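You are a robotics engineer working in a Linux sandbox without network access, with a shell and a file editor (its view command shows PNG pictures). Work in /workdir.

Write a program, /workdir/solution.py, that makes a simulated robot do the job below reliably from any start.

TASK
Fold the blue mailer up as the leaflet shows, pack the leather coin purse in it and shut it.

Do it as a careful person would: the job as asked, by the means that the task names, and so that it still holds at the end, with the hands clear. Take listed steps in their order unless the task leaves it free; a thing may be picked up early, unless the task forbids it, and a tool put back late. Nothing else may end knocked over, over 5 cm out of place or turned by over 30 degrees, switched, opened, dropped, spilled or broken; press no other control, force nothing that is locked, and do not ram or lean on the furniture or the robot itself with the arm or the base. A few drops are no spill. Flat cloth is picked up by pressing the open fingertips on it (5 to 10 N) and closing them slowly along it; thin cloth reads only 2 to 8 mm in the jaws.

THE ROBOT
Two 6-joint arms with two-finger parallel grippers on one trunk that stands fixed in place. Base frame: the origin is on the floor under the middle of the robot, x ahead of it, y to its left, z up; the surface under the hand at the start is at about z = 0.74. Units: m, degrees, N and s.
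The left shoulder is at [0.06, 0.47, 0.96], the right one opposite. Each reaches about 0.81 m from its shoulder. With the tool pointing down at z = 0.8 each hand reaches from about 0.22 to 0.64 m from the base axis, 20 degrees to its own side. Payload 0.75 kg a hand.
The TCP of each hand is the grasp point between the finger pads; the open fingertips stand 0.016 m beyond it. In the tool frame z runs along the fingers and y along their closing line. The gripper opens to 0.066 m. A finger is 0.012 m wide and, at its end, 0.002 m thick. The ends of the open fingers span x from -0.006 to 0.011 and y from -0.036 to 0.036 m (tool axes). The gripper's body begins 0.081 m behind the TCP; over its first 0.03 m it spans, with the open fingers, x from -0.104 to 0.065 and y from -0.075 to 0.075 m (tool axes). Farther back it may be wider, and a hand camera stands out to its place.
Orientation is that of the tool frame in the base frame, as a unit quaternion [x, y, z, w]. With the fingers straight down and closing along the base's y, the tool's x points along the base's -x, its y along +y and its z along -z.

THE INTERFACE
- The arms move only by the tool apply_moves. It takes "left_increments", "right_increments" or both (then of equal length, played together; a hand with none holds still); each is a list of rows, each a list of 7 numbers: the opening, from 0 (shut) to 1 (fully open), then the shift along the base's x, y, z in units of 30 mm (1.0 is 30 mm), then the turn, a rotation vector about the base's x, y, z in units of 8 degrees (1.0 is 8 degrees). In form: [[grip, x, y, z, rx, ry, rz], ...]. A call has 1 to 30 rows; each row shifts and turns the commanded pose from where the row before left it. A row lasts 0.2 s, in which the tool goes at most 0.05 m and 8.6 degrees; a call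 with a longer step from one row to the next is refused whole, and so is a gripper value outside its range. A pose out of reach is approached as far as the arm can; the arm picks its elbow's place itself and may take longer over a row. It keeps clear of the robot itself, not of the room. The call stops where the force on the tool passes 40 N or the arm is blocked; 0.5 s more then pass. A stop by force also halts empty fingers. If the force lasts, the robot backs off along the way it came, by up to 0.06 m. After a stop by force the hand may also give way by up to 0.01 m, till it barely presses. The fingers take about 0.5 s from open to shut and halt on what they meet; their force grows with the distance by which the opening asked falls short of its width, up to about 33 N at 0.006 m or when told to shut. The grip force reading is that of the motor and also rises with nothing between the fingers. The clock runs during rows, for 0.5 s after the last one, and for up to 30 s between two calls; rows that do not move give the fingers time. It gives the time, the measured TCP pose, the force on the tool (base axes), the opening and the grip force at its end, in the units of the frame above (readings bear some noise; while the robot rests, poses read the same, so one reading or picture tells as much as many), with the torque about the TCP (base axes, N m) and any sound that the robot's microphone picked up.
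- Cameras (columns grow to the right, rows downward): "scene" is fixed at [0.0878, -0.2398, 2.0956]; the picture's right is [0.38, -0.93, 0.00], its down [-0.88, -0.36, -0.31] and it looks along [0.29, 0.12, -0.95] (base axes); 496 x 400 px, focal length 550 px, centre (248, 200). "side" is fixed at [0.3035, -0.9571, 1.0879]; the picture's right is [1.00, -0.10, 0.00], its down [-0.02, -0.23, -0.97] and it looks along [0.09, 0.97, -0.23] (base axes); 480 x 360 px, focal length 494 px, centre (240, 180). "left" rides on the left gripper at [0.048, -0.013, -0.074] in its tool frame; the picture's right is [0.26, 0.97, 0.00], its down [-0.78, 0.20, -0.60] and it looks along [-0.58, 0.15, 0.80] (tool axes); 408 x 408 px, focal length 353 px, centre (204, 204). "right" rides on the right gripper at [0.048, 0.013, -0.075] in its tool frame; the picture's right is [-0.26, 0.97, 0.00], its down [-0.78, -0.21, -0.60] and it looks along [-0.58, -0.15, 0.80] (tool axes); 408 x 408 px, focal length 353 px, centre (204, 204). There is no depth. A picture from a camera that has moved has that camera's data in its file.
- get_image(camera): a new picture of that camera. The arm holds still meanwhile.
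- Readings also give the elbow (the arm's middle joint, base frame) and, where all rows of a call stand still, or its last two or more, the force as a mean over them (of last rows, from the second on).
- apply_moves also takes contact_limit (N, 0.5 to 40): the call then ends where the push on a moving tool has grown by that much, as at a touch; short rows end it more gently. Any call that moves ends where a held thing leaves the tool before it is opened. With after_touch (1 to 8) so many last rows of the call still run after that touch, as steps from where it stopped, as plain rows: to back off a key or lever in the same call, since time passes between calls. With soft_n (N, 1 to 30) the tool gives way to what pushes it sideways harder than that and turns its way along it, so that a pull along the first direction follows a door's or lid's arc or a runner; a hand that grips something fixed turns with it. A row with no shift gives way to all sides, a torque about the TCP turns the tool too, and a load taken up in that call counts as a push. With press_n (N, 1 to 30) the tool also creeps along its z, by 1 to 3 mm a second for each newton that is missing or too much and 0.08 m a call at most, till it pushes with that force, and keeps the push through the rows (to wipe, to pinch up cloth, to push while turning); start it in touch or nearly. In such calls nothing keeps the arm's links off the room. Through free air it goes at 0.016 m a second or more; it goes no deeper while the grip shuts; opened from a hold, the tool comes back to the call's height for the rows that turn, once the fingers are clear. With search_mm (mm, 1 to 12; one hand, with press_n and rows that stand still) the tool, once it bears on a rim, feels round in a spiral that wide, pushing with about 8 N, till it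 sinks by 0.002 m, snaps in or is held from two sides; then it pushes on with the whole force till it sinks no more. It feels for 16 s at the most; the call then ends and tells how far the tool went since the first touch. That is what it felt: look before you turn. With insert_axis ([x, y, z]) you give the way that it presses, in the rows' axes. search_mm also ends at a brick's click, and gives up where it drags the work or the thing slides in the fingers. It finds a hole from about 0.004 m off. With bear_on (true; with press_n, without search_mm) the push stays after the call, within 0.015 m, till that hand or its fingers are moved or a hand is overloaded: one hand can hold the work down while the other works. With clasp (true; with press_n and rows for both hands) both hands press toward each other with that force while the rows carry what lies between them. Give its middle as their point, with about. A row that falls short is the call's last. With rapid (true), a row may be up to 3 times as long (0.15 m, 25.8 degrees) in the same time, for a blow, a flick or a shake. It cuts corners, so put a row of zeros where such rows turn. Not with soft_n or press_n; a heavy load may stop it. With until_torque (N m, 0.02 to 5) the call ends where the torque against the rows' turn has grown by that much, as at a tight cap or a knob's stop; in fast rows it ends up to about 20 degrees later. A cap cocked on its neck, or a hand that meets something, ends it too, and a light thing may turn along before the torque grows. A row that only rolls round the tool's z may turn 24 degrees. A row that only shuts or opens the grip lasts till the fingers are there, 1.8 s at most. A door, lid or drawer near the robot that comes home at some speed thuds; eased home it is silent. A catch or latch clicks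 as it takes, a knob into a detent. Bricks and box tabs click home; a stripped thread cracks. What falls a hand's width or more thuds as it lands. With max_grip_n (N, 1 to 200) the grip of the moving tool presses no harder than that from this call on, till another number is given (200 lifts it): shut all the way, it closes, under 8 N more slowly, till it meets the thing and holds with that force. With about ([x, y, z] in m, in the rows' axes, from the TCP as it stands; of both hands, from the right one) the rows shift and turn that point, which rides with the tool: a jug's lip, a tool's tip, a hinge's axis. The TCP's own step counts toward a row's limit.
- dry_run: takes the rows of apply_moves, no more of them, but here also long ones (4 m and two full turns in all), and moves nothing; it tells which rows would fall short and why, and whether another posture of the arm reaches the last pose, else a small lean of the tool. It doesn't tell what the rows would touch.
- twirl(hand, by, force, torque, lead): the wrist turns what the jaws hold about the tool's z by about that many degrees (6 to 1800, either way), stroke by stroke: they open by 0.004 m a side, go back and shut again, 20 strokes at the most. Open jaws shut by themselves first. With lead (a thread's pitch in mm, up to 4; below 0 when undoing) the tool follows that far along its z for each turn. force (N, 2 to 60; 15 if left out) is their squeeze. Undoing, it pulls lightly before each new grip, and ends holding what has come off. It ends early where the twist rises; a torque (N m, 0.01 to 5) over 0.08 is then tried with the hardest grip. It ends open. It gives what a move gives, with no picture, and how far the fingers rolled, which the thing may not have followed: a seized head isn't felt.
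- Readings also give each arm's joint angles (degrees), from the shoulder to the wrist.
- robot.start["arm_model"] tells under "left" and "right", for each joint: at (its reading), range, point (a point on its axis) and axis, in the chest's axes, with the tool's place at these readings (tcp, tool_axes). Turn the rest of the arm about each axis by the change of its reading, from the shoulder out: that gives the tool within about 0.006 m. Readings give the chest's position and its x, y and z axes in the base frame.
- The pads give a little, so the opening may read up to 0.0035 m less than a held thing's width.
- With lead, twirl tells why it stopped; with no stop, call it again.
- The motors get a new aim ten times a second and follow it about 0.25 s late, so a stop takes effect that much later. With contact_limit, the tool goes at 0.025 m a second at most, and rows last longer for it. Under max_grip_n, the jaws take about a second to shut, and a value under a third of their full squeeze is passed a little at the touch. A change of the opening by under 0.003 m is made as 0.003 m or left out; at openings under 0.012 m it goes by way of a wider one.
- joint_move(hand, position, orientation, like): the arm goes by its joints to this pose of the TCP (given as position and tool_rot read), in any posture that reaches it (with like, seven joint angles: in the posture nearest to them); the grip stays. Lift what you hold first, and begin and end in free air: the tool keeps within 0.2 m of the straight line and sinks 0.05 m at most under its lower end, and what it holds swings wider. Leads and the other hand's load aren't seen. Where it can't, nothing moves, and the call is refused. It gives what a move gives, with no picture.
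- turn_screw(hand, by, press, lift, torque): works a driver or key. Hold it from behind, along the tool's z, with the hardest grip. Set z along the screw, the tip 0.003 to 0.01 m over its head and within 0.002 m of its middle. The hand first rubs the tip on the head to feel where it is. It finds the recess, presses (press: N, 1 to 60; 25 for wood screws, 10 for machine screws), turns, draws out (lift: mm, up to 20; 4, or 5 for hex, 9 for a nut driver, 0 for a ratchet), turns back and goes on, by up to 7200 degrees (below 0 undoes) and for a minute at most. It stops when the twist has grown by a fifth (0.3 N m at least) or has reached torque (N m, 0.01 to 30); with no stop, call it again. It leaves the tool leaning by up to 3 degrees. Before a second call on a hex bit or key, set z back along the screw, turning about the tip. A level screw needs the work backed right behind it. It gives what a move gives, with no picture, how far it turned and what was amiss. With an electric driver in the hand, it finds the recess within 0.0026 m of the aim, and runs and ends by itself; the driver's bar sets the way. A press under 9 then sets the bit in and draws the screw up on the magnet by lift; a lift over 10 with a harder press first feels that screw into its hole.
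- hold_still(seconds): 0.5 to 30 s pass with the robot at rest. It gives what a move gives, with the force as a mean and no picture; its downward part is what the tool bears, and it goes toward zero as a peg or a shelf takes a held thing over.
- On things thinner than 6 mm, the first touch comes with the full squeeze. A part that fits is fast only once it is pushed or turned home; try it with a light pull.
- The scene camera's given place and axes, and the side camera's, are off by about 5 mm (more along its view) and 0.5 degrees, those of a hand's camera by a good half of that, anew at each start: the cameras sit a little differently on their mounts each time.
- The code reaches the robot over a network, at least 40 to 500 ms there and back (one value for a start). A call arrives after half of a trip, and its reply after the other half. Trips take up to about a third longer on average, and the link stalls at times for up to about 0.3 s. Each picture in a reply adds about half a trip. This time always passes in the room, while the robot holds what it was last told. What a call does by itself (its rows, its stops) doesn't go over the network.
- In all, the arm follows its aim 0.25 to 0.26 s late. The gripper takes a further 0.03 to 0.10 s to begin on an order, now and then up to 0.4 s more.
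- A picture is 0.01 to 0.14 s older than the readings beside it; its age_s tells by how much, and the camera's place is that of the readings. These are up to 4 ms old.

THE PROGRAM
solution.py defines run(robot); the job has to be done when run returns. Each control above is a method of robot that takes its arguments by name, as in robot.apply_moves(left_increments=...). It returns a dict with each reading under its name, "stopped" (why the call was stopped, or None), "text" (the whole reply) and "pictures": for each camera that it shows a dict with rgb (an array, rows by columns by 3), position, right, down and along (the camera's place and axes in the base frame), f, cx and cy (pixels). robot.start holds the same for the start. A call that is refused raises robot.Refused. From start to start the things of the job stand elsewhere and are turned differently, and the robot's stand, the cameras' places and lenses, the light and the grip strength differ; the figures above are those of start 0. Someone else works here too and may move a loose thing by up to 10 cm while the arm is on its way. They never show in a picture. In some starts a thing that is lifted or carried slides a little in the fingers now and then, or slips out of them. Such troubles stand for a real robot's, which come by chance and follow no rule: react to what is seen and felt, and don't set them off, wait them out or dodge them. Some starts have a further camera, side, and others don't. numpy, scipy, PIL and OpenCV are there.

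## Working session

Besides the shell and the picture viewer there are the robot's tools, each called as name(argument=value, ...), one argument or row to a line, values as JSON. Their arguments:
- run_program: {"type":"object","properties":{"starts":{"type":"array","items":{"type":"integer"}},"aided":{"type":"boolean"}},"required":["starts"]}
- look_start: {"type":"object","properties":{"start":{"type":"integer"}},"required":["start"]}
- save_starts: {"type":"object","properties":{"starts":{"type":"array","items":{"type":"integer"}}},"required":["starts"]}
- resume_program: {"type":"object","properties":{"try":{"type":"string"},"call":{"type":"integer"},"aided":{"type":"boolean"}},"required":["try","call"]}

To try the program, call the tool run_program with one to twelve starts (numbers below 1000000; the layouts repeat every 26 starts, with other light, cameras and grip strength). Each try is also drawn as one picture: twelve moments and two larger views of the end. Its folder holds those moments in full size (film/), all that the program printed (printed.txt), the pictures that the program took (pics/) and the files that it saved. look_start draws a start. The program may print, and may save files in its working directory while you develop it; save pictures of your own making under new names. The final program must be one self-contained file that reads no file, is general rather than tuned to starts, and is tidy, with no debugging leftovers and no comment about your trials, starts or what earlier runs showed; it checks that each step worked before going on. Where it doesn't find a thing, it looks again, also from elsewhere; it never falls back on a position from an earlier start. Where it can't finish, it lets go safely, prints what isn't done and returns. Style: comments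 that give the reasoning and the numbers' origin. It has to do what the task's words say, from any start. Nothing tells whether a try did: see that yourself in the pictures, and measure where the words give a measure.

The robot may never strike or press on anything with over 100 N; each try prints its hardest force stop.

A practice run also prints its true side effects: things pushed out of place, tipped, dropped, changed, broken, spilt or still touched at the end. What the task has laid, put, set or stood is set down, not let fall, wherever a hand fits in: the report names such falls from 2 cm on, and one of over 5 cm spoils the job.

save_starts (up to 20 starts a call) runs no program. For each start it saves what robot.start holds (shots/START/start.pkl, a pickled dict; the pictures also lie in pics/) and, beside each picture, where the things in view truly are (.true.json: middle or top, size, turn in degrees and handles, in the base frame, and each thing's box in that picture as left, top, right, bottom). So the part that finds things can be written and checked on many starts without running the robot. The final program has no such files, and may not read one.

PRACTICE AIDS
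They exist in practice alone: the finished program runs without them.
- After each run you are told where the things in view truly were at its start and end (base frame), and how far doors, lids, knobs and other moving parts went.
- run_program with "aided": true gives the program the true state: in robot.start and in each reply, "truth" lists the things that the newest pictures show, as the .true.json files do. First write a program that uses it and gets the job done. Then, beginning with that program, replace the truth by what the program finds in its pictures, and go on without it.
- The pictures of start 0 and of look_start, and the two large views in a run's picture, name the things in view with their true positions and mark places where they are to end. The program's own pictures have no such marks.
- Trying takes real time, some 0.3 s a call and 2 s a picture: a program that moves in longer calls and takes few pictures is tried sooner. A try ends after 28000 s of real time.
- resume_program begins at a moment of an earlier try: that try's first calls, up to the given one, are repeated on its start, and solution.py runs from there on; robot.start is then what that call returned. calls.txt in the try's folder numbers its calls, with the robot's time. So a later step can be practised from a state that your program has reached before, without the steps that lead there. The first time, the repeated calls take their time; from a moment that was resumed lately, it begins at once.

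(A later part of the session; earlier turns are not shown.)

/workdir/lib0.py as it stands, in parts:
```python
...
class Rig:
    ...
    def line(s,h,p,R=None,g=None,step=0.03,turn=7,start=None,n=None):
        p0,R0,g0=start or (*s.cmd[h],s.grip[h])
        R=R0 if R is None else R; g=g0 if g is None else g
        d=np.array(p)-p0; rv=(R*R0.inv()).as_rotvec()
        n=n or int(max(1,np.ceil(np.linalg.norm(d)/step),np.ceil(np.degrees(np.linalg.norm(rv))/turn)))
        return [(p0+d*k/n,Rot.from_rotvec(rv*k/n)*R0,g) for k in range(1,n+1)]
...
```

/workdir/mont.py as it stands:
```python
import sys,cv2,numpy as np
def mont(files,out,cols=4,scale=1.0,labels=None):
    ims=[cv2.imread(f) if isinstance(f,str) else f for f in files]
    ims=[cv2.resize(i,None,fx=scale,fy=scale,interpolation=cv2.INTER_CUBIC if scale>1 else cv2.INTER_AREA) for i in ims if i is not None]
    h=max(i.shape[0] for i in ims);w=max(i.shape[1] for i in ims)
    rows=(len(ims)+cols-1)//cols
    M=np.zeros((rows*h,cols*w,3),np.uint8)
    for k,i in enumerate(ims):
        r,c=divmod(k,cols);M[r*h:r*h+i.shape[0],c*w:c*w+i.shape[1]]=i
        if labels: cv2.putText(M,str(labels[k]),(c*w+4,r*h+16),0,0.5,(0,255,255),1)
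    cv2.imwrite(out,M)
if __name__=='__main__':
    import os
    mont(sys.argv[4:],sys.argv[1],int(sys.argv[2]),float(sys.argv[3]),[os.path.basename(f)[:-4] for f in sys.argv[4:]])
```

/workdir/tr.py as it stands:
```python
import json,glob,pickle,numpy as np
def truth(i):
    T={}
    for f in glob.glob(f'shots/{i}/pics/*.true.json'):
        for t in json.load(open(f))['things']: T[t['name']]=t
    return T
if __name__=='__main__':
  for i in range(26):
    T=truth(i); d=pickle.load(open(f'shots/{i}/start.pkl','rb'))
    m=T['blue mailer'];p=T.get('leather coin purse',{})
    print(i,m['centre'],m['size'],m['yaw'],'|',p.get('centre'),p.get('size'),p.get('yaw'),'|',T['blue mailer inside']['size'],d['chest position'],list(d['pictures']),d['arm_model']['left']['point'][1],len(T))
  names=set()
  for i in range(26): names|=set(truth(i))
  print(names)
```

```bash
cd /workdir; cat > kin0.py <<'E'
import numpy as np,pickle
from scipy.spatial.transform import Rotation as Rot
J=[0,1,3,4,5,6]
def rotm(a,t):
    K=np.array([[0,-a[2],a[1]],[a[2],0,-a[0]],[-a[1],a[0],0]])
    return np.eye(3)+np.sin(t)*K+(1-np.cos(t))*K@K
class Kin:
    def __init__(s,start,h):
        m=start['arm_model'][h];c=np.array([0,0,0.96])
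        s.q0=np.radians(m['at'])[J];s.P=np.array(m['point'])[J]+c;s.A=np.array(m['axis'])[J]
        s.A/=np.linalg.norm(s.A,axis=1)[:,None]
        s.p=np.array(m['tcp'])+c;s.R=Rot.from_matrix(np.array(m['tool_axes']).T).as_matrix()
        s.lim=np.radians(m['range'])[J]
    def fk(s,q,full=False):
        R=np.eye(3);t=np.zeros(3);P=[];A=[]
        for i in range(6):
            P.append(R@s.P[i]+t);A.append(R@s.A[i])
            Ri=rotm(s.A[i],q[i]-s.q0[i]);t=R@(s.P[i]-Ri@s.P[i])+t;R=R@Ri
        p=R@s.p+t;R=R@s.R
        if not full: return p,R
        P=np.array(P);A=np.array(A)
        return p,R,np.r_[np.cross(A,p-P).T,A.T],P,A
    def ik(s,p,R,q):
        q=q.copy()
        for _ in range(50):
            p1,R1,Jm,_,_=s.fk(q,True)
            e=np.r_[p-p1,Rot.from_matrix(R@R1.T).as_rotvec()]
            if np.abs(e).max()<1e-6: break
            d=np.linalg.solve(Jm.T@Jm+1e-6*np.eye(6),Jm.T@e);q+=d*min(1,0.3/np.abs(d).max())
        return q
E
python3 - <<'E'
from kin0 import *
np.set_printoptions(suppress=True,linewidth=200,precision=2)
for run in('004_start17',):
  st,log=pickle.load(open(f'runs/{run}/log.pkl','rb'))
  K={h:Kin(st,h) for h in('left','right')}
  k=K['left'];p,R,Jm,P,A=k.fk(np.zeros(6),True);print(np.round(P*1000,1),A.round(3),p*1000,R.round(3))
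  k=K['right'];p,R,Jm,P,A=k.fk(np.zeros(6),True);print(np.round(P*1000,1),A.round(3),p*1000,R.round(3))
  for h in('left',):
    prev=np.radians(st[h+'_joint angles'])[J]
    for e in log:
      if e[0]!='move':continue
      r=e[2];q=np.radians(r[h+'_joint angles'])[J]
      if np.abs(q-prev).max()<0.01: continue
      p,R=K[h].fk(q)
      qc=K[h].ik(e[1][h][0],Rot.from_quat(e[1][h][1]).as_matrix(),q)
      qm=K[h].ik(np.array(r[h+'_position']),Rot.from_quat(r[h+'_tool_rot']).as_matrix(),q)
      print(np.degrees(q).round(0),'dq',np.degrees(q-prev).round(0),'err',np.degrees(qm-qc),'fk',(p-r[h+'_position'])*1000)
      prev=q
E
```

```text
[[  60.   470.   912. ]
 [  60.   470.   960. ]
 [ 119.6  470.  1260. ]
 [ 119.6  470.  1460. ]
 [ 119.6  469.9 1560. ]
 [ 119.6  470.  1664.7]] [[ 0.  0. -1.]
 [ 0.  1.  0.]
 [ 0.  1. -0.]
 [-0.  0. -1.]
 [ 0.  1.  0.]
 [-0.  0. -1.]] [ 119.53  469.98 1759.71] [[ 1.  0. -0.]
 [-0.  1. -0.]
 [ 0.  0.  1.]]
[[  60.  -470.   911.9]
 [  60.  -470.   960. ]
 [ 119.6 -470.  1260. ]
 [ 119.6 -470.  1459.9]
 [ 119.7 -470.  1560. ]
 [ 119.7 -470.  1664.7]] [[ 0.  0.  1.]
 [ 0.  1.  0.]
 [ 0.  1. -0.]
 [ 0.  0.  1.]
 [ 0.  1. -0.]
 [ 0.  0.  1.]] [ 119.66 -469.99 1759.73] [[ 1. -0. -0.]
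 [ 0.  1.  0.]
 [ 0. -0.  1.]]
[35. 34. 96. 36. 41. -7.] dq [-26.  17.  28.  36. -54. -67.] err [-0.19 -0.93  1.24  0.95  0.08 -0.75] fk [ 0.43 -0.28  0.63]
[54. 34. 93. 13. 48. 29.] dq [ 20.   0.  -3. -23.   6.  36.] err [-0.35 -0.38  1.95  0.86 -0.77 -0.86] fk [ 0.24  0.21 -0.11]
[ 54.  16. 102.   7.  55.  14.] dq [ -0. -18.   9.  -5.   8. -15.] err [-0.14  1.23  0.08  1.1  -0.02 -0.66] fk [-0.07  0.24 -0.02]
[ 52.  31.  94.   6.  26. 101.] dq [ -2.  15.  -8.  -1. -29.  86.] err [ 0.34 -1.07  1.27 -2.38  0.15  2.3 ] fk [ 0.58  0.13 -0.06]
[55. 34. 85.  9. 45. 72.] dq [  3.   2.  -9.   3.  19. -28.] err [-0.13 -1.12  1.77 -0.4  -0.93  0.53] fk [ 0.27 -0.26  0.12]
[ 48.  25. 110.  11.  43. -22.] dq [ -8.  -9.  25.   3.  -2. -94.] err [-0.49  1.28  0.11  1.84  0.8  -1.7 ] fk [-0.11  0.18 -0.22]
[58. 40. 81. -9. 44. 63.] dq [ 10.  15. -29. -20.   0.  85.] err [-0.23 -1.05  1.87  0.36 -1.28 -0.66] fk [0.33 0.09 0.27]
[ 62.  42.  65. -10.  56. 129.] dq [  4.   2. -16.  -1.  13.  66.] err [ 0.28 -0.5   0.99 -1.4   0.12  0.93] fk [-0.7  -0.21 -0.37]
[ 48.  16. 104.  24.  55.  25.] dq [ -14.  -26.   39.   33.   -2. -104.] err [ 0.01  0.99  0.38  0.28 -0.24  0.25] fk [ 0.05  0.01 -0.33]
[ 42.  22.  99.  22.  50. -18.] dq [ -7.   5.  -5.  -2.  -5. -43.] err [-0.49 -0.85  1.14  1.42  0.67 -1.11] fk [ 0.2  -0.11  0.31]
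[ 38.  38.  79.  13.  63. -48.] dq [ -4.  16. -20.  -9.  13. -30.] err [-0.48 -0.21  0.04  1.25  1.58 -0.73] fk [-0.25 -0.07  0.03]
[42. 31. 87. 37. 57. 51.] dq [ 5. -7.  8. 24. -5. 99.] err [-0.01  1.25  0.57 -0.48 -0.41  0.36] fk [ 0.24  0.28 -0.09]
[56. 42. 77. -7. 37. 98.] dq [ 13.  11. -10. -44. -20.  46.] err [ 0.04 -1.17  1.99 -1.   -0.32  1.18] fk [-0.29 -0.43  0.03]
[47. 31. 95. 12. 43. 21.] dq [ -8. -11.  18.  20.   6. -77.] err [-0.19  1.38  0.56  0.94 -0.18 -0.54] fk [-0.39  0.25 -0.22]
[41. 31. 91. 22. 53. -3.] dq [ -7.  -0.  -4.  10.  10. -24.] err [-0.05  0.93  1.38  1.07 -0.33 -0.58] fk [-0.31 -0.39  0.33]
[42. 32. 96. 34. 43. 70.] dq [  1.   2.   6.  11. -10.  74.] err [ 0.18 -1.43  0.81 -0.91 -0.69  0.75] fk [ 0.05 -0.08 -0.27]
[ 14. -13. 116.   1.  78.  14.] dq [-28. -45.  19. -32.  35. -56.] err [-0.59  0.89 -0.59  1.28  0.45 -0.64] fk [ 0.1  -0.02  0.32]
[ 14. -14. 116.   1.  78.  14.] dq [-0. -1.  0. -0.  0. -0.] err [-0.74  0.32 -0.57  1.08  0.7  -0.62] fk [-0.11 -0.06  0.05]
```

```bash
cd /workdir; cat > rect0.py <<'E'
import pickle,numpy as np,cv2
from mont import mont
from tr import truth
def boxframe(T):
    m=T['blue mailer'];a=np.array(T['blue mailer left outer wall']['centre'])-np.array(T['blue mailer right outer wall']['centre'])
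    y=np.arctan2(-a[1],-a[0]);return np.array(m['centre']),y
def rect(pic,c,y,s=3,z=0.742):
    u,v=np.meshgrid(np.arange(-200*s,200*s)/s,np.arange(250*s,-110*s,-1)/s)
    X=np.stack([c[0]+(np.cos(y)*u-np.sin(y)*v)/1000,c[1]+(np.sin(y)*u+np.cos(y)*v)/1000,u*0+z],-1)-pic['position']
    d=X@pic['along'];d[d<0.01]=np.nan
    px=pic['cx']+pic['f']*(X@pic['right'])/d-0.5;py=pic['cy']+pic['f']*(X@pic['down'])/d-0.5
    return cv2.remap(pic['rgb'][...,::-1].copy(),np.nan_to_num(px,nan=-9).astype('f4'),np.nan_to_num(py,nan=-9).astype('f4'),cv2.INTER_CUBIC)
if __name__=='__main__':
    st,log=pickle.load(open('runs/004_start20/log.pkl','rb'))
    c,y=boxframe(truth(20))
    pics=[e[2]['pictures'][e[1]] for e in log if e[0]=='pic']
    mont([rect(p,c,y,1) for p in pics[:34]],'v/a.png',7,0.7,list(range(34)))
E
python3 rect0.py
```

```text
(no output)
```

View /workdir/v/a.png

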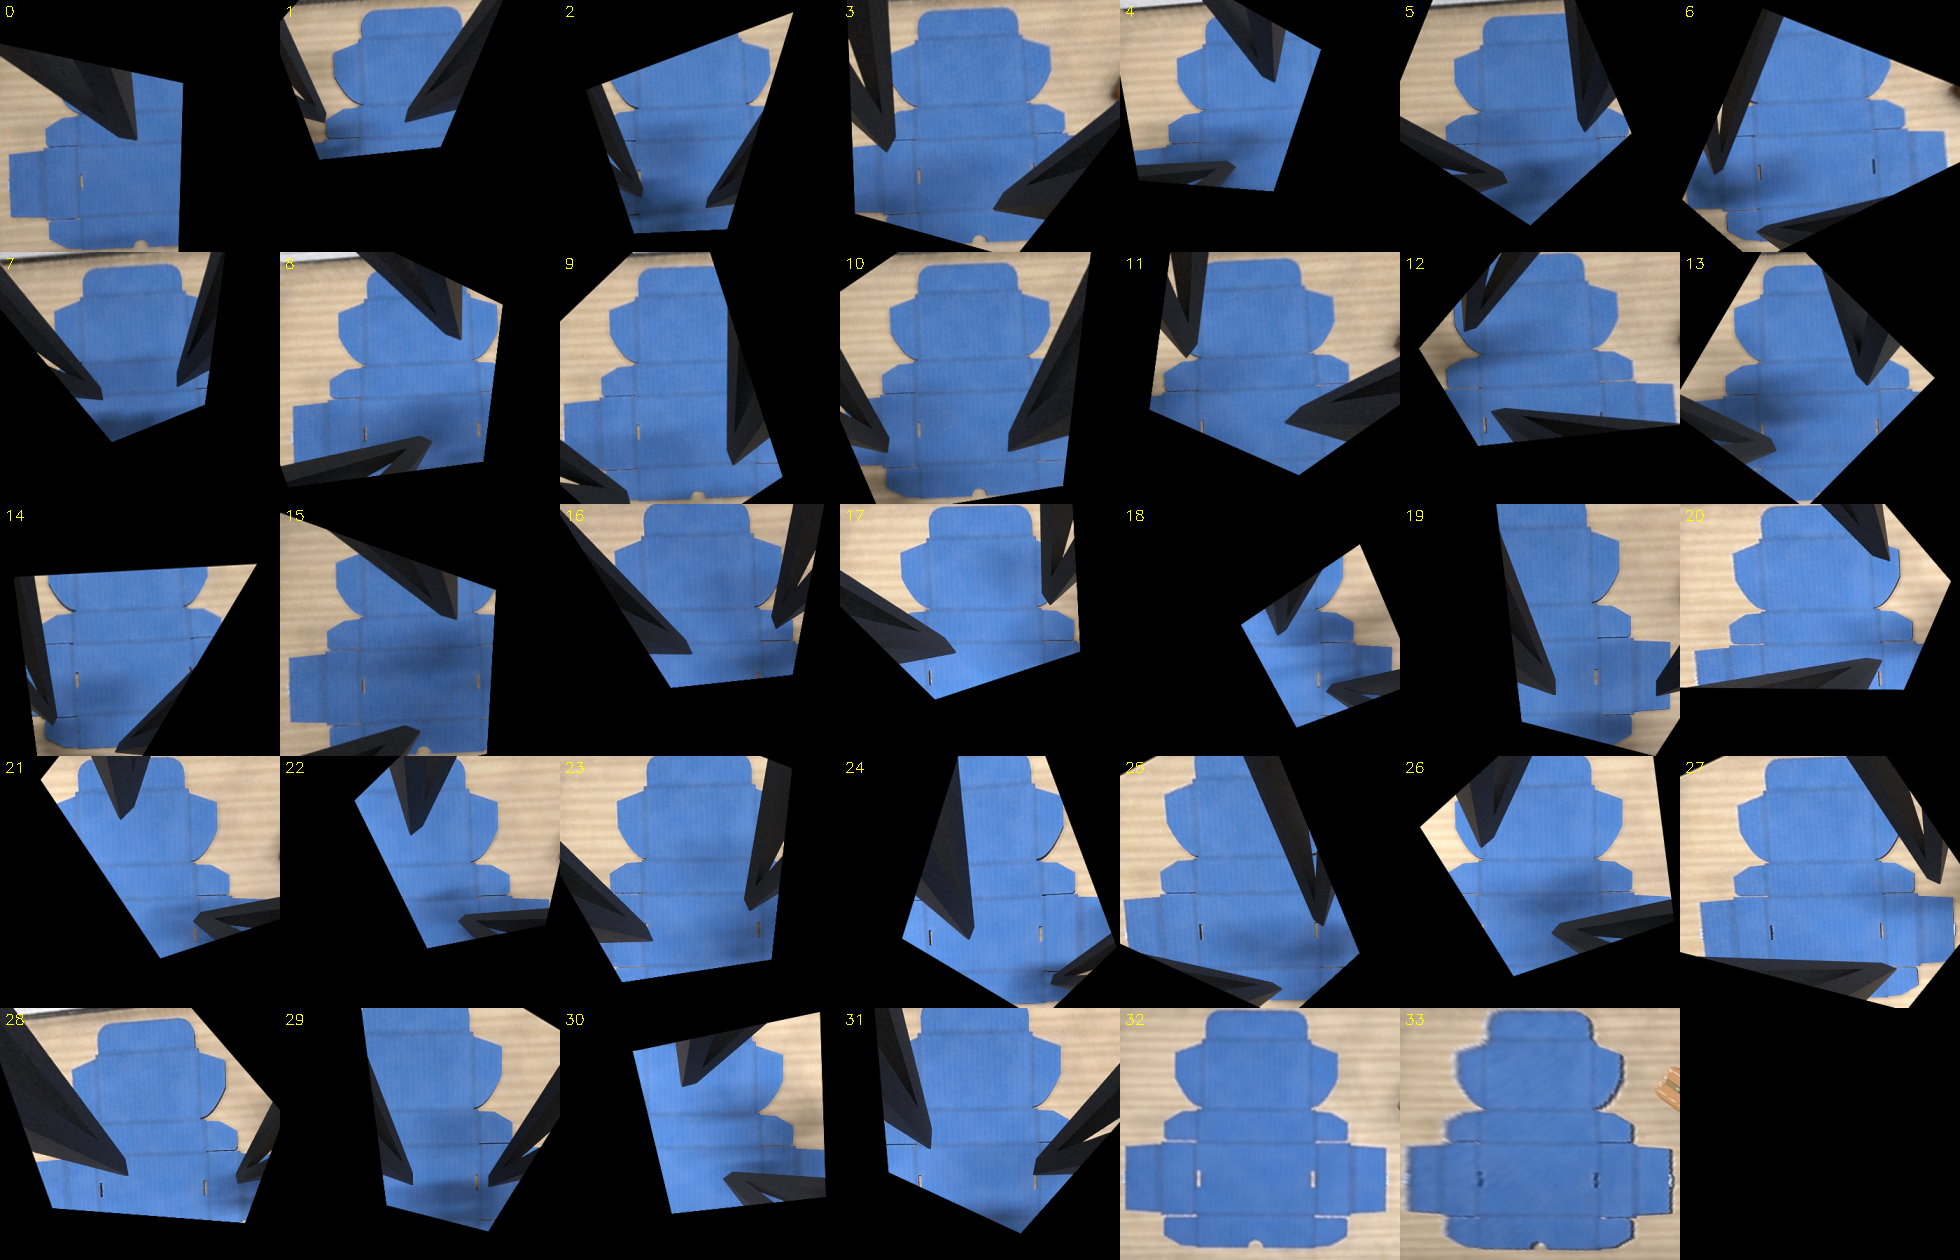

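```bash
cd /workdir; python3 - <<'E'
from rect0 import *
st,log=pickle.load(open('runs/004_start20/log.pkl','rb'))
c,y=boxframe(truth(20))
pics=[e[2]['pictures'][e[1]] for e in log if e[0]=='pic']
out=[]
for k in (32,15):
    im=rect(pics[k],c,y,4)
    for u in range(-200,201,20):
        cv2.line(im,((u+200)*4,0),((u+200)*4,1440),(0,0,0),1);cv2.putText(im,str(u),((u+200)*4+2,12),0,0.4,(0,0,255),1)
    for v in range(-100,251,20):
        cv2.line(im,(0,(250-v)*4),(1600,(250-v)*4),(0,0,0),1);cv2.putText(im,str(v),(2,(250-v)*4-2),0,0.4,(0,0,255),1)
    out.append(im[:,:880])
cv2.imwrite('v/a.png',np.hstack(out))
E
```

```text
(no output)
```

View /workdir/v/a.png

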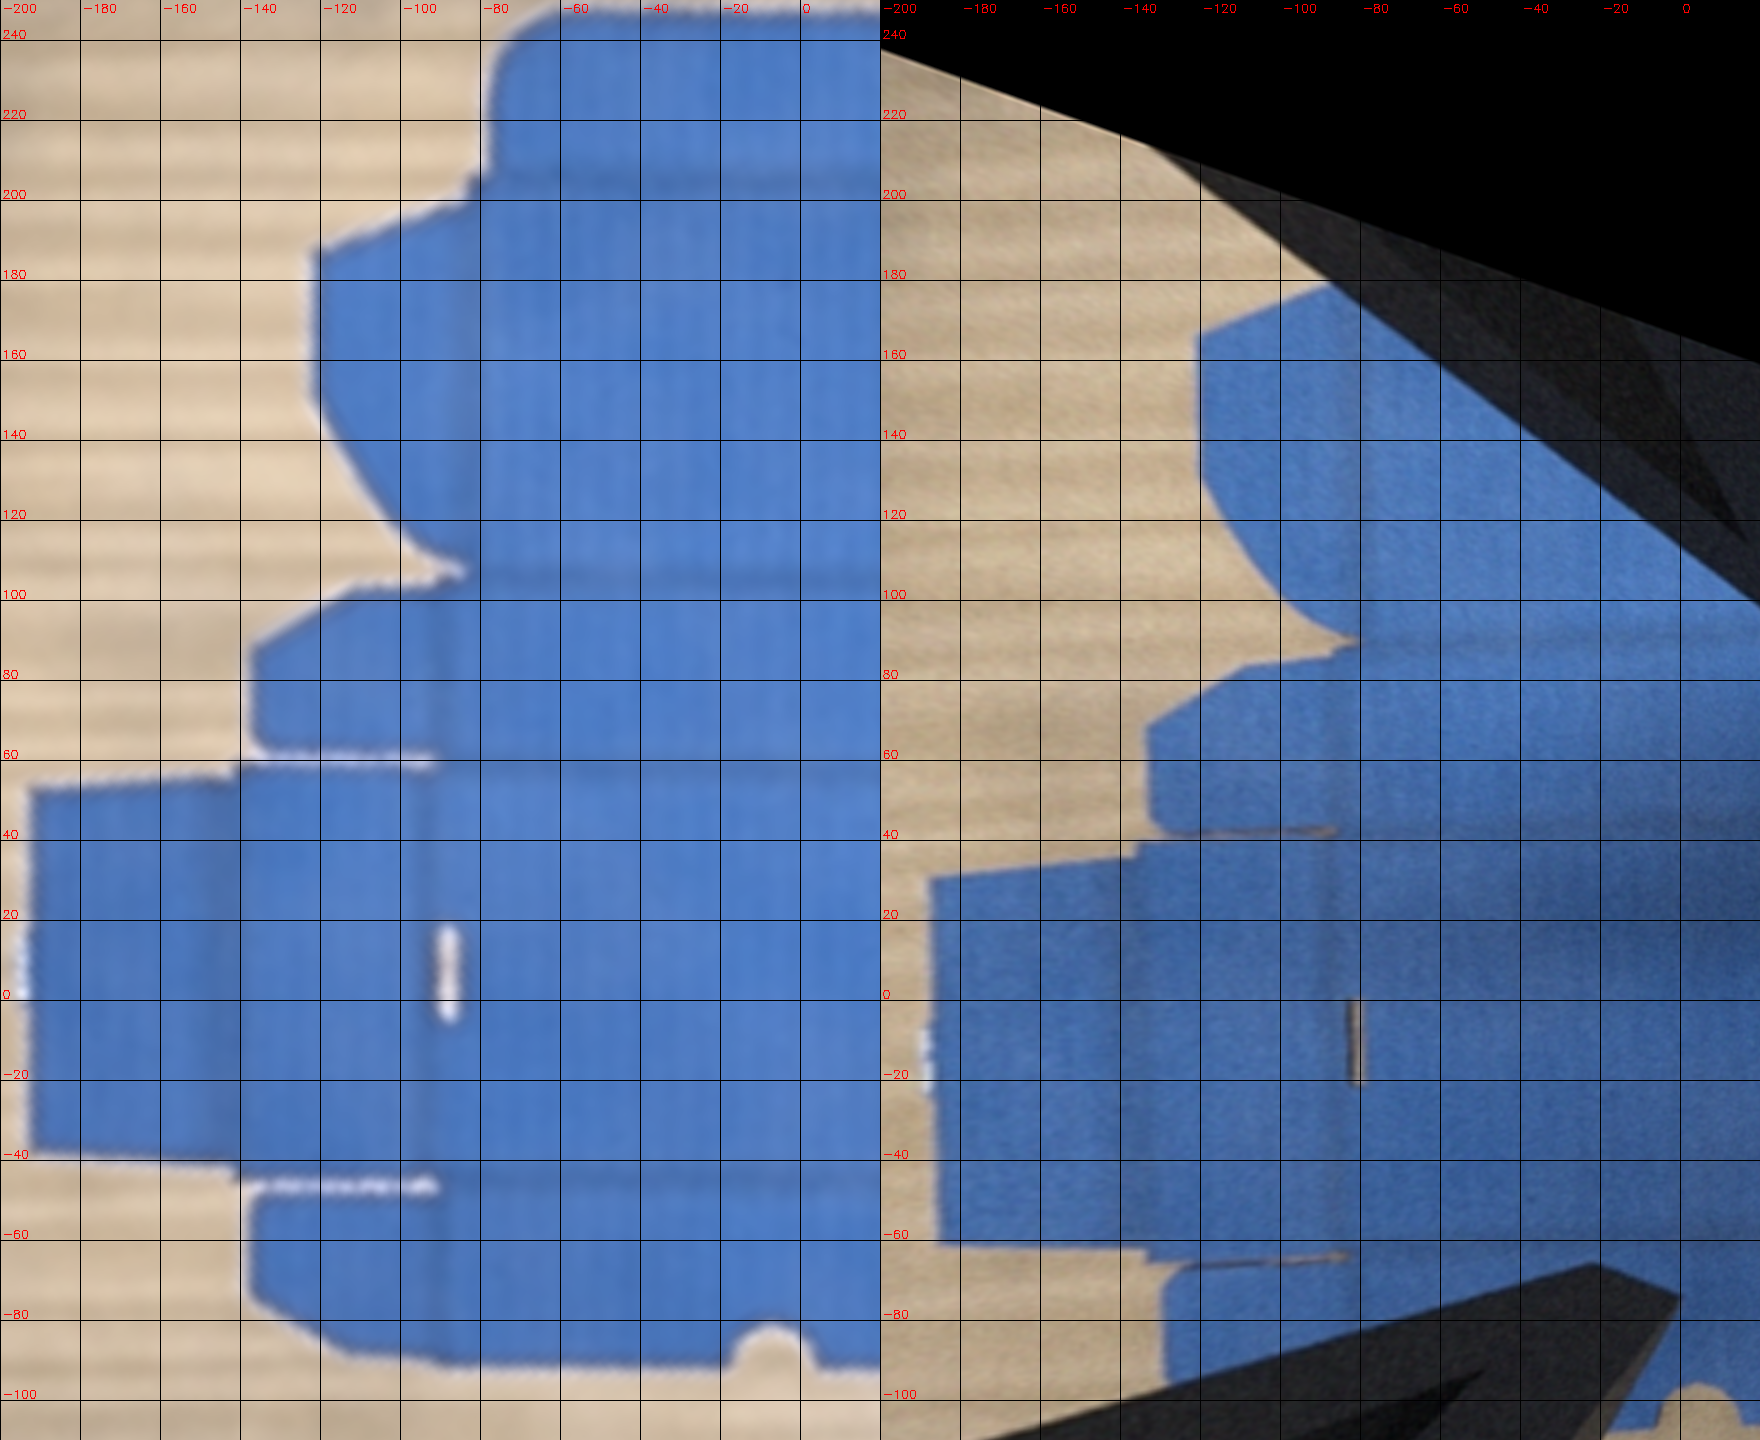

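```bash
cd /workdir; cat > fit0.py <<'E'
import pickle,numpy as np,cv2
from scipy.spatial.transform import Rotation as Rot
from scipy.ndimage import map_coordinates
from rect0 import *
HALF=[(0,-88.3),(7.3,-91.3),(10.4,-98.6),(84.2,-98.6),(84.2,-96.7),(106,-95.3),(130,-80.5),(130,-57),(127,-53.6),(127,-51.2),(134.6,-51.2),(134.6,-48.8),(185.5,-45.5),
(185.5,45.5),(134.6,48.8),(134.6,51.2),(127,51.2),(127,53.6),(130,57),(130,80.5),(106,95.3),(84.2,96.7),(84.2,98.6),(77.1,98.6),(77.1,101.5),(87,105),(95,113),(104,126),(114.5,143),(114.5,180),(77.1,193),(77.1,198.4),(70.5,198.4),(70,225),(66,234),(54,240),(0,240)]
def samples(half,ds=4):
    poly=np.array(half+[(-u,v) for u,v in half[-2:0:-1]],float);P=[];N=[]
    for a,b in zip(poly,np.roll(poly,-1,0)):
        L=np.linalg.norm(b-a)
        if L<8: continue
        t=(b-a)/L
        for s in np.arange(2,L-1.9,ds): P.append(a+t*s);N.append([t[1],-t[0]])
    return np.array(P)/1000,np.array(N)
def proj(X,C,M,pic):
    Y=(X-C)@M;z=np.maximum(Y[:,2],1e-3)
    return np.c_[pic['cx']-0.5+pic['f']*Y[:,0]/z,pic['cy']-0.5+pic['f']*Y[:,1]/z]
def fit(pic,c,y,half=HALF,z=0.742):
    P,N=samples(half);R2=np.array([[np.cos(y),-np.sin(y)],[np.sin(y),np.cos(y)]])
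    X=np.c_[P@R2.T+c[:2],np.full(len(P),z)];Nw=np.c_[N@R2.T,0*P[:,0]];Tw=np.c_[-Nw[:,1],Nw[:,0],0*P[:,0]]
    im=pic['rgb'].astype('f4');D=im[...,2]-im[...,0];Lm=im.sum(2)
    C=pic['position'].copy();M=Rot.from_matrix(np.c_[pic['right'],pic['down'],pic['along']]).as_matrix();C0=C.copy();M0=M.copy()
    for rng in(40,40,25,15,8,5,3,3):
        p=proj(X,C,M,pic);t=proj(X+Tw*1e-3,C,M,pic)-p;t/=np.linalg.norm(t,axis=1)[:,None]+1e-9
        n=np.c_[t[:,1],-t[:,0]];n*=np.sign(((proj(X+Nw*1e-3,C,M,pic)-p)*n).sum(1))[:,None]
        s=np.arange(-rng-4,rng+4.01,0.5);q=p[:,None]+n[:,None]*s[None,:,None]
        d=map_coordinates(D,[q[...,1],q[...,0]],order=1,cval=np.nan)
        ins=d[:,:-16];out=d[:,16:];gr=d[:,7:-9]-d[:,9:-7]
        ok=(ins>35)&(out<-15);sc=np.where(ok,np.nan_to_num(gr),0)*(1-0.3*np.abs(s[8:-8])/rng)
        k=sc.argmax(1);good=sc.max(1)>8
        off=np.zeros(len(p))
        for i in np.where(good)[0]:
            seg=d[i,k[i]:k[i]+17];lv=seg[0]*0.5;j=np.argmax(seg<lv);off[i]=s[k[i]+j-1]+0.5*(seg[j-1]-lv)/(seg[j-1]-seg[j]+1e-6)
        tgt=p+n*off[:,None]
        for it in range(4):
            def res(x):
                return ((proj(X[good],C+x[:3],Rot.from_rotvec(x[3:]).as_matrix()@M,pic)-tgt[good])*n[good]).sum(1)
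            r=res(np.zeros(6));Jm=np.array([(res(e*1e-5)-r)/1e-5 for e in np.eye(6)]).T
            w=1/(1+(r/(rng/6))**2)/(rng/6)**2
            pr=np.diag([1/0.01**2]*3+[1/0.05**2]*3);x0=np.r_[C-C0,Rot.from_matrix(M@M0.T).as_rotvec()]
            H=Jm.T@(Jm*w[:,None])+pr;x=-np.linalg.solve(H,Jm.T@(w*r)+pr@x0)
            C=C+x[:3];M=Rot.from_rotvec(x[3:]).as_matrix()@M
    o=dict(pic);o.update(position=C,right=M[:,0],down=M[:,1],along=M[:,2],n=good.sum(),rms=np.median(np.abs(r)),cov=np.linalg.inv(H))
    return o
if __name__=='__main__':
    acc=[]
    for s in(17,20):
        st,log=pickle.load(open(f'runs/004_start{s}/log.pkl','rb'))
        c,y=boxframe(truth(s))
        for e in log:
            if e[0]!='pic' or e[1] not in('left','right'):continue
            p=e[2]['pictures'][e[1]];o=fit(p,c,y)
            if o['n']>70 and o['rms']<0.8:
                im=rect(o,c,y,5).astype('f4');im[im.sum(2)<190]=np.nan;acc.append(im[:,1000:].astype('f2'));acc.append(im[:,999::-1].astype('f2'))
    print(len(acc))
    im=np.nan_to_num(np.vstack([np.nanmedian(np.array([a[i:i+100] for a in acc],'f4'),0) for i in range(0,1800,100)])).astype('u1')
    cv2.imwrite('v/avg.png',im)
E
python3 fit0.py 2>&1 | tail -1; python3 - <<'E'
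import cv2,numpy as np
im=cv2.imread('/workdir/v/avg.png');f=im.astype(float);D=f[...,0]-f[...,2]
m=(D>50).astype('u1')
cs,_=cv2.findContours(cv2.resize(m,None,fx=1,fy=1),cv2.RETR_LIST,cv2.CHAIN_APPROX_NONE)
for c in cs:
    if len(c)<50: continue
    a=cv2.approxPolyDP(c,1.6,True)[:,0]
    print([(round(float(x)/5,1),round(250-float(y)/5,1)) for x,y in a])
cv2.imwrite('/workdir/v/a.png',cv2.rotate(im,cv2.ROTATE_90_CLOCKWISE))
E
```

```text
100
[(81.6, 11.2), (82.4, 10.6), (82.4, 9.8), (83.2, 8.8), (82.8, 8.4), (82.8, -7.0), (82.2, -9.6), (80.6, -10.8), (79.2, -10.8), (78.0, -9.4), (77.6, -7.8), (77.8, 8.0), (78.4, 10.2)]
[(83.8, 52.4), (84.6, 54.2), (88.6, 54.6), (91.2, 53.6), (91.0, 53.0), (87.6, 51.4), (84.8, 51.6)]
[(0.0, 240.0), (0.0, -87.8), (2.8, -87.8), (6.4, -90.0), (8.6, -94.0), (10.4, -95.0), (10.4, -95.8), (11.4, -96.6), (11.2, -97.2), (13.8, -98.2), (82.0, -98.4), (85.2, -96.6), (104.6, -95.2), (113.6, -90.4), (121.0, -85.6), (121.4, -85.8), (129.2, -81.0), (129.2, -75.4), (129.8, -74.4), (129.4, -58.6), (127.8, -56.2), (125.6, -54.2), (108.8, -54.4), (106.6, -54.0), (105.4, -54.4), (104.4, -54.0), (98.4, -54.4), (97.8, -54.0), (97.6, -54.4), (94.4, -54.4), (93.4, -54.0), (92.8, -54.4), (86.6, -54.4), (84.4, -54.0), (83.6, -53.2), (84.2, -51.6), (86.2, -51.2), (87.2, -51.6), (87.8, -51.2), (92.2, -52.4), (98.4, -52.6), (132.2, -52.2), (132.4, -51.6), (133.8, -51.4), (134.0, -50.4), (133.6, -49.8), (135.4, -48.0), (136.2, -48.4), (138.2, -48.4), (138.6, -48.0), (142.0, -48.4), (145.0, -47.8), (145.0, -48.2), (144.2, -48.2), (145.4, -47.8), (150.2, -47.4), (157.0, -47.4), (156.8, -47.0), (165.6, -46.8), (181.0, -45.6), (181.2, -46.0), (184.0, -45.4), (185.0, -44.4), (185.0, -10.6), (186.2, -8.2), (185.8, -7.6), (186.2, -7.4), (186.4, -5.6), (186.0, -5.4), (186.2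, -3.4), (185.8, -2.8), (186.4, 2.0), (186.0, 2.8), (186.6, 3.0), (186.6, 4.0), (186.0, 3.8), (186.0, 7.0), (186.4, 7.2), (186.0, 8.0), (186.4, 8.6), (185.6, 9.0), (184.6, 12.0), (185.0, 12.6), (184.6, 13.4), (185.0, 16.0), (184.6, 17.6), (185.0, 18.0), (184.8, 44.4), (184.2, 45.2), (180.0, 46.0), (168.4, 46.4), (167.4, 46.8), (152.4, 47.4), (148.0, 48.0), (134.8, 48.2), (133.6, 49.0), (133.2, 50.8), (132.4, 51.8), (124.6, 52.6), (124.4, 53.4), (123.4, 53.2), (123.8, 54.0), (125.4, 53.8), (125.4, 54.6), (128.4, 57.2), (129.6, 59.4), (129.8, 78.4), (129.2, 81.2), (105.4, 95.2), (96.0, 95.8), (95.4, 96.2), (85.6, 96.4), (83.8, 97.0), (81.6, 98.8), (78.2, 99.2), (77.0, 100.2), (76.8, 100.8), (78.4, 102.2), (81.6, 103.0), (88.2, 106.6), (96.0, 113.8), (101.2, 120.4), (106.4, 128.4), (113.8, 142.6), (114.4, 144.8), (114.6, 176.0), (114.2, 178.8), (112.8, 180.2), (97.8, 185.4), (97.2, 186.0), (91.8, 187.4), (82.6, 190.8), (78.8, 191.4), (76.6, 193.4), (75.8, 197.0), (74.0, 198.4), (72.8, 198.4), (71.4, 200.6), (71.6, 218.4), (69.8, 226.6), (66.2, 232.8), (62.6, 235.8), (58.2, 238.4), (50.8, 239.8), (46.2, 240.0), (44.0, 239.6), (43.4, 240.0), (39.2, 240.2), (37.4, 239.8), (35.6, 240.2), (32.8, 239.8), (24.6, 240.2), (22.6, 239.8)]
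```

View /workdir/v/a.png

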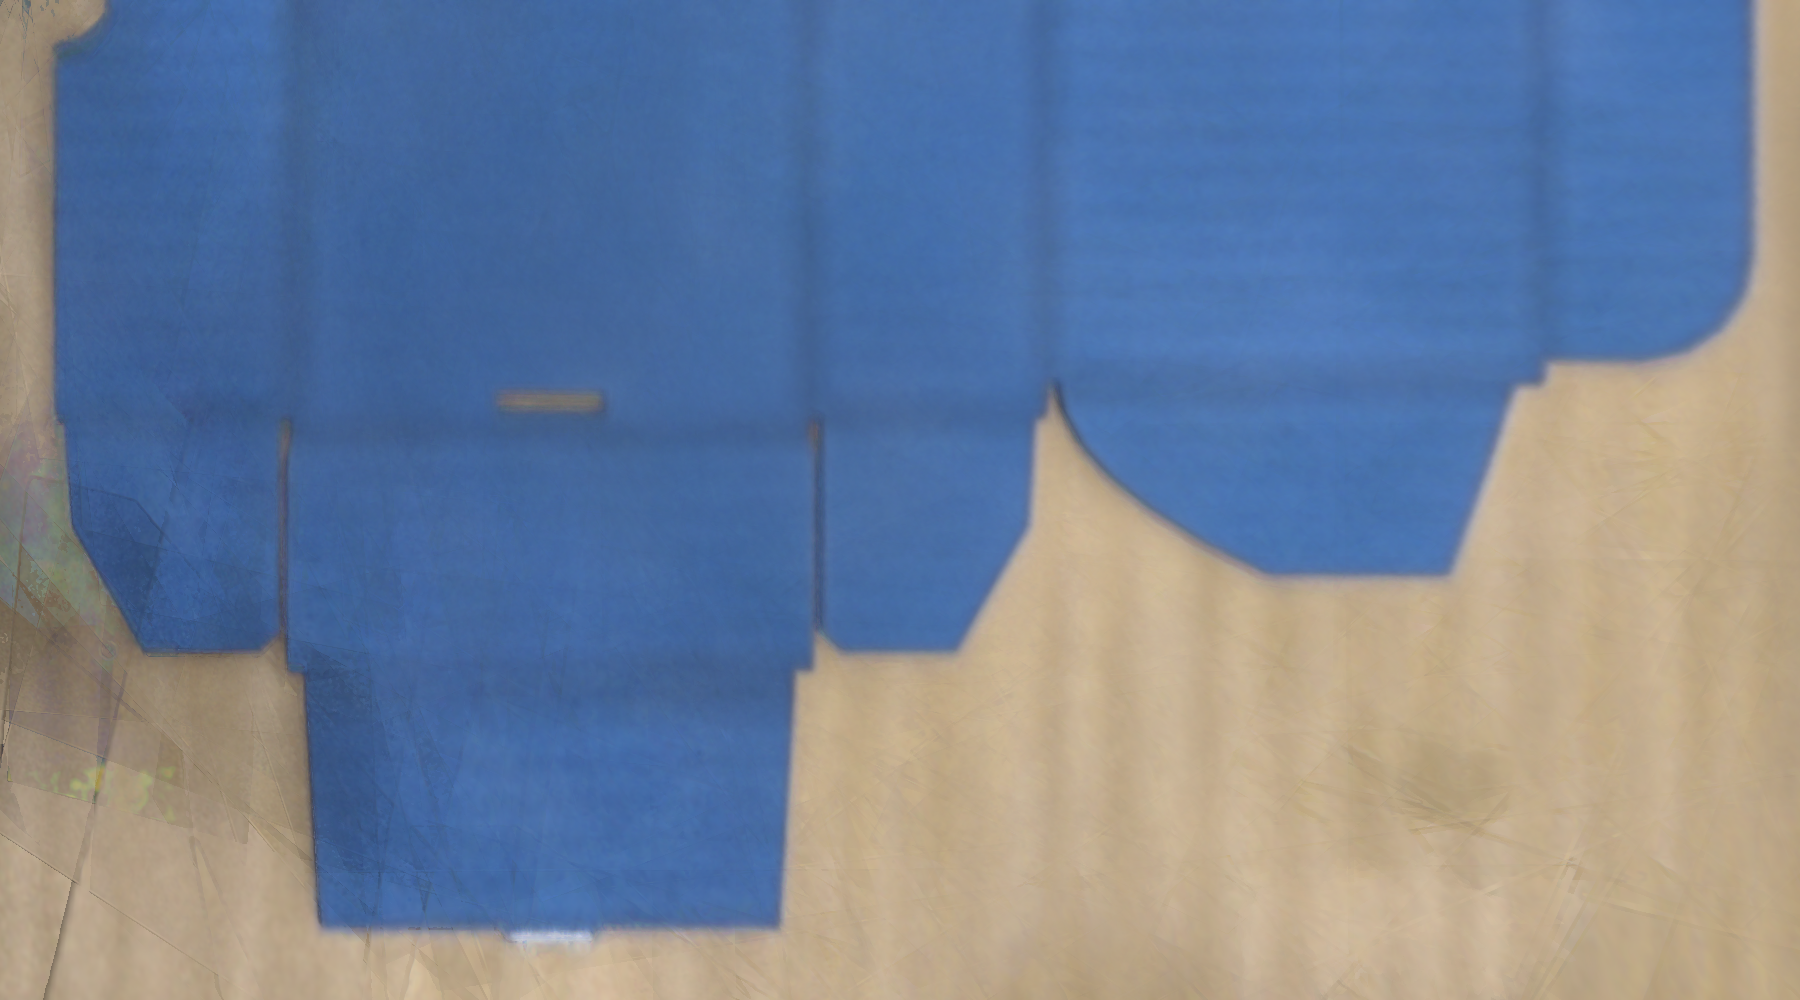

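```bash
cd /workdir; sed -i 's/^HALF=.*/HALF=[(0,-88),(7.4,-91.2),(10.5,-98.6),(84.2,-98.6),(84.2,-96.7),(105,-95.4),(130,-81),(130,-58),(127,-54.2),(127,-52.2),(134.3,-52.2),(134.3,-48.7),(185.5,-45.5),(185.5,-10),(185.5,-5),(185.5,0),(185.5,5),(185.5,10),/; s/^(185.5,45.5),.*/(185.5,45.5),(134.3,48.7),(134.3,52.2),(127,52.2),(127,54.2),(130,58),(130,81),(105,95.4),(84.2,96.7),(84.2,98.6),(77.1,98.6),(77.1,101.3),(88,106),(96,113.3),(106.4,127.8),(114.8,143.5),(114.8,180),(77.1,192.5),(77.1,198.4),(72,198.4),(72,219),(70.3,227),(66,234),(59,238.7),(51,240.3),(0,240.3)]/' fit0.py
cat > cal0.py <<'E'
from fit0 import *
from kin0 import *
from scipy.optimize import least_squares
np.set_printoptions(suppress=True,linewidth=200,precision=2)
def grav(k,q):
    p,R,Jm,P,A=k.fk(q,True)
    pts=[((P[1]+P[2])/2,0.8,2),((P[2]+P[4])/2,0.75,3),(P[4]+R[:,2]*0.09,0.75,6)]
    t=np.zeros(6)
    for x,m,n in pts:
        for i in range(n): t[i]+=np.cross(x-P[i],[0,0,-9.81*m])@A[i]
    return t,Jm
for s in(17,20):
    st,log=pickle.load(open(f'runs/004_start{s}/log.pkl','rb'))
    c,y=boxframe(truth(s))
    for h in('left','right'):
        k=Kin(st,h);D=[]
        for e in log:
            if e[0]=='move': cm=e[1][h]
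            if e[0]!='pic' or e[1]!=h:continue
            p=e[2]['pictures'][h];o=fit(p,c,y);r=e[3]
            if o['n']<50 or o['rms']>0.8: continue
            q=k.ik(np.array(r[h+'_position']),Rot.from_quat(r[h+'_tool_rot']).as_matrix(),np.radians(r[h+'_joint angles'])[J])
            qc=k.ik(cm[0],Rot.from_quat(cm[1]).as_matrix(),q)
            M0=np.c_[p['right'],p['down'],p['along']];M=np.c_[o['right'],o['down'],o['along']]
            err=np.r_[o['position']-p['position'],Rot.from_matrix(M@M0.T).as_rotvec()]
            t,Jm=grav(k,q);pt,R=k.fk(q)
            Jc=Jm.copy();Jc[:3]+=np.cross(Jm[3:].T,p['position']-pt).T
            tip=err[:3]+np.cross(err[3:],pt+R[:,2]*.016-p['position'])
            D.append((err,Jc,R,t,qc-q,o['cov'],pt+R[:,2]*.016-p['position']))
            if s==17 and h=='left':print(o['n'],round(o['rms'],2),'tip',tip*1000,'rot',np.degrees(err[3:]),'sd',np.sqrt(np.diag(o['cov']))[:3]*1000,t)
        for name,use in(('off',[0]),('off+mount',[0,1]),('+grav',[0,1,2]),('+back',[0,1,2,3]),('+base',[0,1,2,3,4])):
            A=[];b=[];L=[]
            for err,Jc,R,t,dq,cov,lev in D:
                blocks=[Jc*0.03,np.block([[R*0.003,0*R],[0*R,R*0.005]]),Jc*t*np.array([.01,.01,.01,.05,.05,.05]),Jc*np.tanh(dq/0.005)*0.01,np.eye(6)*0.003]
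                A.append(np.hstack([blocks[i] for i in use]));b.append(err)
                S=np.eye(6);S[:3,3:]=-np.array([[0,-lev[2],lev[1]],[lev[2],0,-lev[0]],[-lev[1],lev[0],0]]);L.append(S)
            Ws=[np.linalg.inv(np.linalg.cholesky(d[5]+np.diag([.0005**2]*3+[.002**2]*3))) for d in D]
            def solve(idx):
                AA=np.vstack([Ws[i]@A[i] for i in idx]);bb=np.hstack([Ws[i]@b[i] for i in idx])
                return np.linalg.solve(AA.T@AA+np.eye(AA.shape[1]),AA.T@bb)
            n=len(D);res=np.array([L[i]@(b[i]-A[i]@solve([j for j in range(n) if j!=i])) for i in range(n)])
            print(s,h,n,name,'loo tip rms',np.sqrt((res**2).mean(0))[:3]*1000,np.degrees(np.sqrt((res**2).mean(0))[3:]))
            if name=='+back':
                x=solve(range(n));print('   off',np.degrees(x[:6]*.03),'mount',x[6:9]*3,np.degrees(x[9:12]*.005),'grav deg/Nm',np.degrees(x[12:18]*np.array([.01,.01,.01,.05,.05,.05])),'back',np.degrees(x[18:]*.01))
E
python3 cal0.py
```

```text
98 0.19 tip [ 1.72 -2.69  2.84] rot [-0.58  0.39 -1.15] sd [0.19 0.18 0.38] [ 0.    6.74  2.69 -0.2   0.03  0.  ]
50 0.1 tip [ 4.5  -0.53 -0.98] rot [-0.26  0.44 -1.08] sd [0.82 1.43 0.62] [ 0.    6.78  2.72 -0.09  0.06  0.  ]
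132 0.07 tip [ 1.21 -1.07  0.51] rot [ 0.12  0.85 -1.01] sd [0.19 0.59 0.42] [ 0.    5.62  2.99 -0.06  0.07  0.  ]
68 0.17 tip [5.72 0.5  0.89] rot [ 0.38  0.15 -0.57] sd [0.57 1.24 0.96] [ 0.    6.86  3.   -0.02  0.31  0.  ]
85 0.07 tip [ 5.09  0.79 -1.79] rot [ 0.1  -0.09 -1.12] sd [0.36 0.89 0.64] [ 0.    7.12  3.09 -0.06  0.18  0.  ]
65 0.13 tip [0.98 0.54 2.81] rot [-0.04  1.74 -1.04] sd [0.23 0.11 0.29] [ 0.    5.75  2.38 -0.06  0.02  0.  ]
66 0.05 tip [ 5.35  1.42 -1.17] rot [ 0.4   0.33 -0.92] sd [0.54 2.96 0.67] [0.   7.48 3.03 0.06 0.17 0.  ]
114 0.22 tip [ 5.57  4.71 -1.34] rot [ 0.45 -0.23 -1.13] sd [0.35 0.67 0.44] [0.   7.93 3.37 0.09 0.19 0.  ]
148 0.11 tip [ 2.25 -2.55  1.66] rot [-0.38  0.52 -1.02] sd [0.25 0.38 0.43] [ 0.    5.57  2.93 -0.19  0.03  0.  ]
117 0.12 tip [ 0.46 -2.12  2.25] rot [-0.02  0.74 -1.15] sd [0.21 0.34 0.69] [ 0.    6.06  2.97 -0.16  0.08  0.  ]
123 0.29 tip [ 0.36 -0.24  3.33] rot [ 0.16  1.55 -1.33] sd [0.19 0.12 0.55] [ 0.    7.27  2.95 -0.12 -0.01  0.  ]
88 0.14 tip [ 3.38 -1.49  1.17] rot [-0.72 -0.24 -1.25] sd [0.26 0.95 0.43] [ 0.    6.85  3.04 -0.3  -0.01  0.  ]
94 0.11 tip [ 5.84  3.78 -1.57] rot [ 0.28 -0.3  -1.23] sd [0.21 0.68 0.28] [0.   7.73 3.16 0.05 0.26 0.  ]
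100 0.08 tip [ 2.62 -2.1   0.62] rot [ 0.    0.71 -0.76] sd [0.23 0.46 0.6 ] [ 0.    6.65  2.81 -0.08  0.11  0.  ]
107 0.08 tip [ 0.95 -1.43  0.89] rot [-0.47  0.48 -1.19] sd [0.2  0.31 0.53] [ 0.    6.73  2.91 -0.17  0.04  0.  ]
58 0.1 tip [ 3.64 -2.15  2.62] rot [-0.17  0.06 -1.11] sd [1.11 0.96 0.63] [ 0.    6.66  2.72 -0.19  0.03  0.  ]
17 left 16 off loo tip rms [1.76 1.38 1.38] [0.27 0.49 0.25]
17 left 16 off+mount loo tip rms [0.73 1.21 1.5 ] [0.25 0.27 0.29]
17 left 16 +grav loo tip rms [0.78 1.32 1.36] [0.25 0.34 0.28]
17 left 16 +back loo tip rms [0.92 1.42 1.56] [0.26 0.3  0.24]
   off [-0.47 -0.5  -1.34  0.25  1.52 -1.47] mount [-0.92 -0.59  1.62] [0.24 0.11 0.05] grav deg/Nm [ 0.    0.11  0.11 -0.78 -1.04  0.01] back [-0.03 -0.04 -0.11 -0.19 -0.25 -0.02]
17 left 16 +base loo tip rms [0.84 1.39 1.46] [0.28 0.29 0.2 ]
17 right 15 off loo tip rms [1.49 1.77 1.89] [0.59 0.53 0.41]
17 right 15 off+mount loo tip rms [1.08 1.16 1.62] [0.35 0.42 0.22]
17 right 15 +grav loo tip rms [1.13 1.13 1.53] [0.35 0.43 0.22]
17 right 15 +back loo tip rms [1.01 1.06 1.53] [0.4  0.43 0.22]
   off [ 0.3  -1.32  0.4   0.11 -2.26  3.84] mount [ 2.35 -0.45 -0.47] [-0.16 -0.69  0.12] grav deg/Nm [ 0.    0.11  0.08 -0.11  1.53 -0.06] back [-0.06 -0.   -0.46  0.17  0.07  0.11]
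17 right 15 +base loo tip rms [0.63 1.29 1.64] [0.26 0.29 0.17]
20 left 16 off loo tip rms [2.73 1.57 1.21] [0.23 0.25 0.17]
20 left 16 off+mount loo tip rms [1.28 0.93 1.32] [0.23 0.28 0.18]
20 left 16 +grav loo tip rms [1.27 1.   1.41] [0.23 0.27 0.19]
20 left 16 +back loo tip rms [1.45 1.07 1.18] [0.24 0.29 0.2 ]
   off [ 0.37 -0.37  0.12 -0.64 -0.15 -1.87] mount [-2.12 -2.5   2.94] [-0.01  0.04  0.08] grav deg/Nm [ 0.    0.01  0.    0.32 -0.78  0.02] back [-0.05  0.06 -0.09 -0.03 -0.12 -0.03]
20 left 16 +base loo tip rms [1.2  0.96 1.29] [0.23 0.29 0.2 ]
20 right 16 off loo tip rms [1.28 1.53 1.15] [0.34 0.22 0.16]
20 right 16 off+mount loo tip rms [0.94 1.74 1.24] [0.33 0.24 0.16]
20 right 16 +grav loo tip rms [0.93 1.67 1.31] [0.34 0.26 0.16]
20 right 16 +back loo tip rms [0.85 1.65 1.37] [0.3  0.26 0.2 ]
   off [-0.8  -0.01 -0.97  1.99  1.91 -0.35] mount [-1.16  1.15  1.51] [-0.01 -0.01 -0.02] grav deg/Nm [ 0.    0.1  -0.24  0.12 -0.24  0.07] back [-0.09 -0.01 -0.22 -0.05 -0.14 -0.05]
20 right 16 +base loo tip rms [0.96 1.28 1.13] [0.25 0.26 0.19]
```

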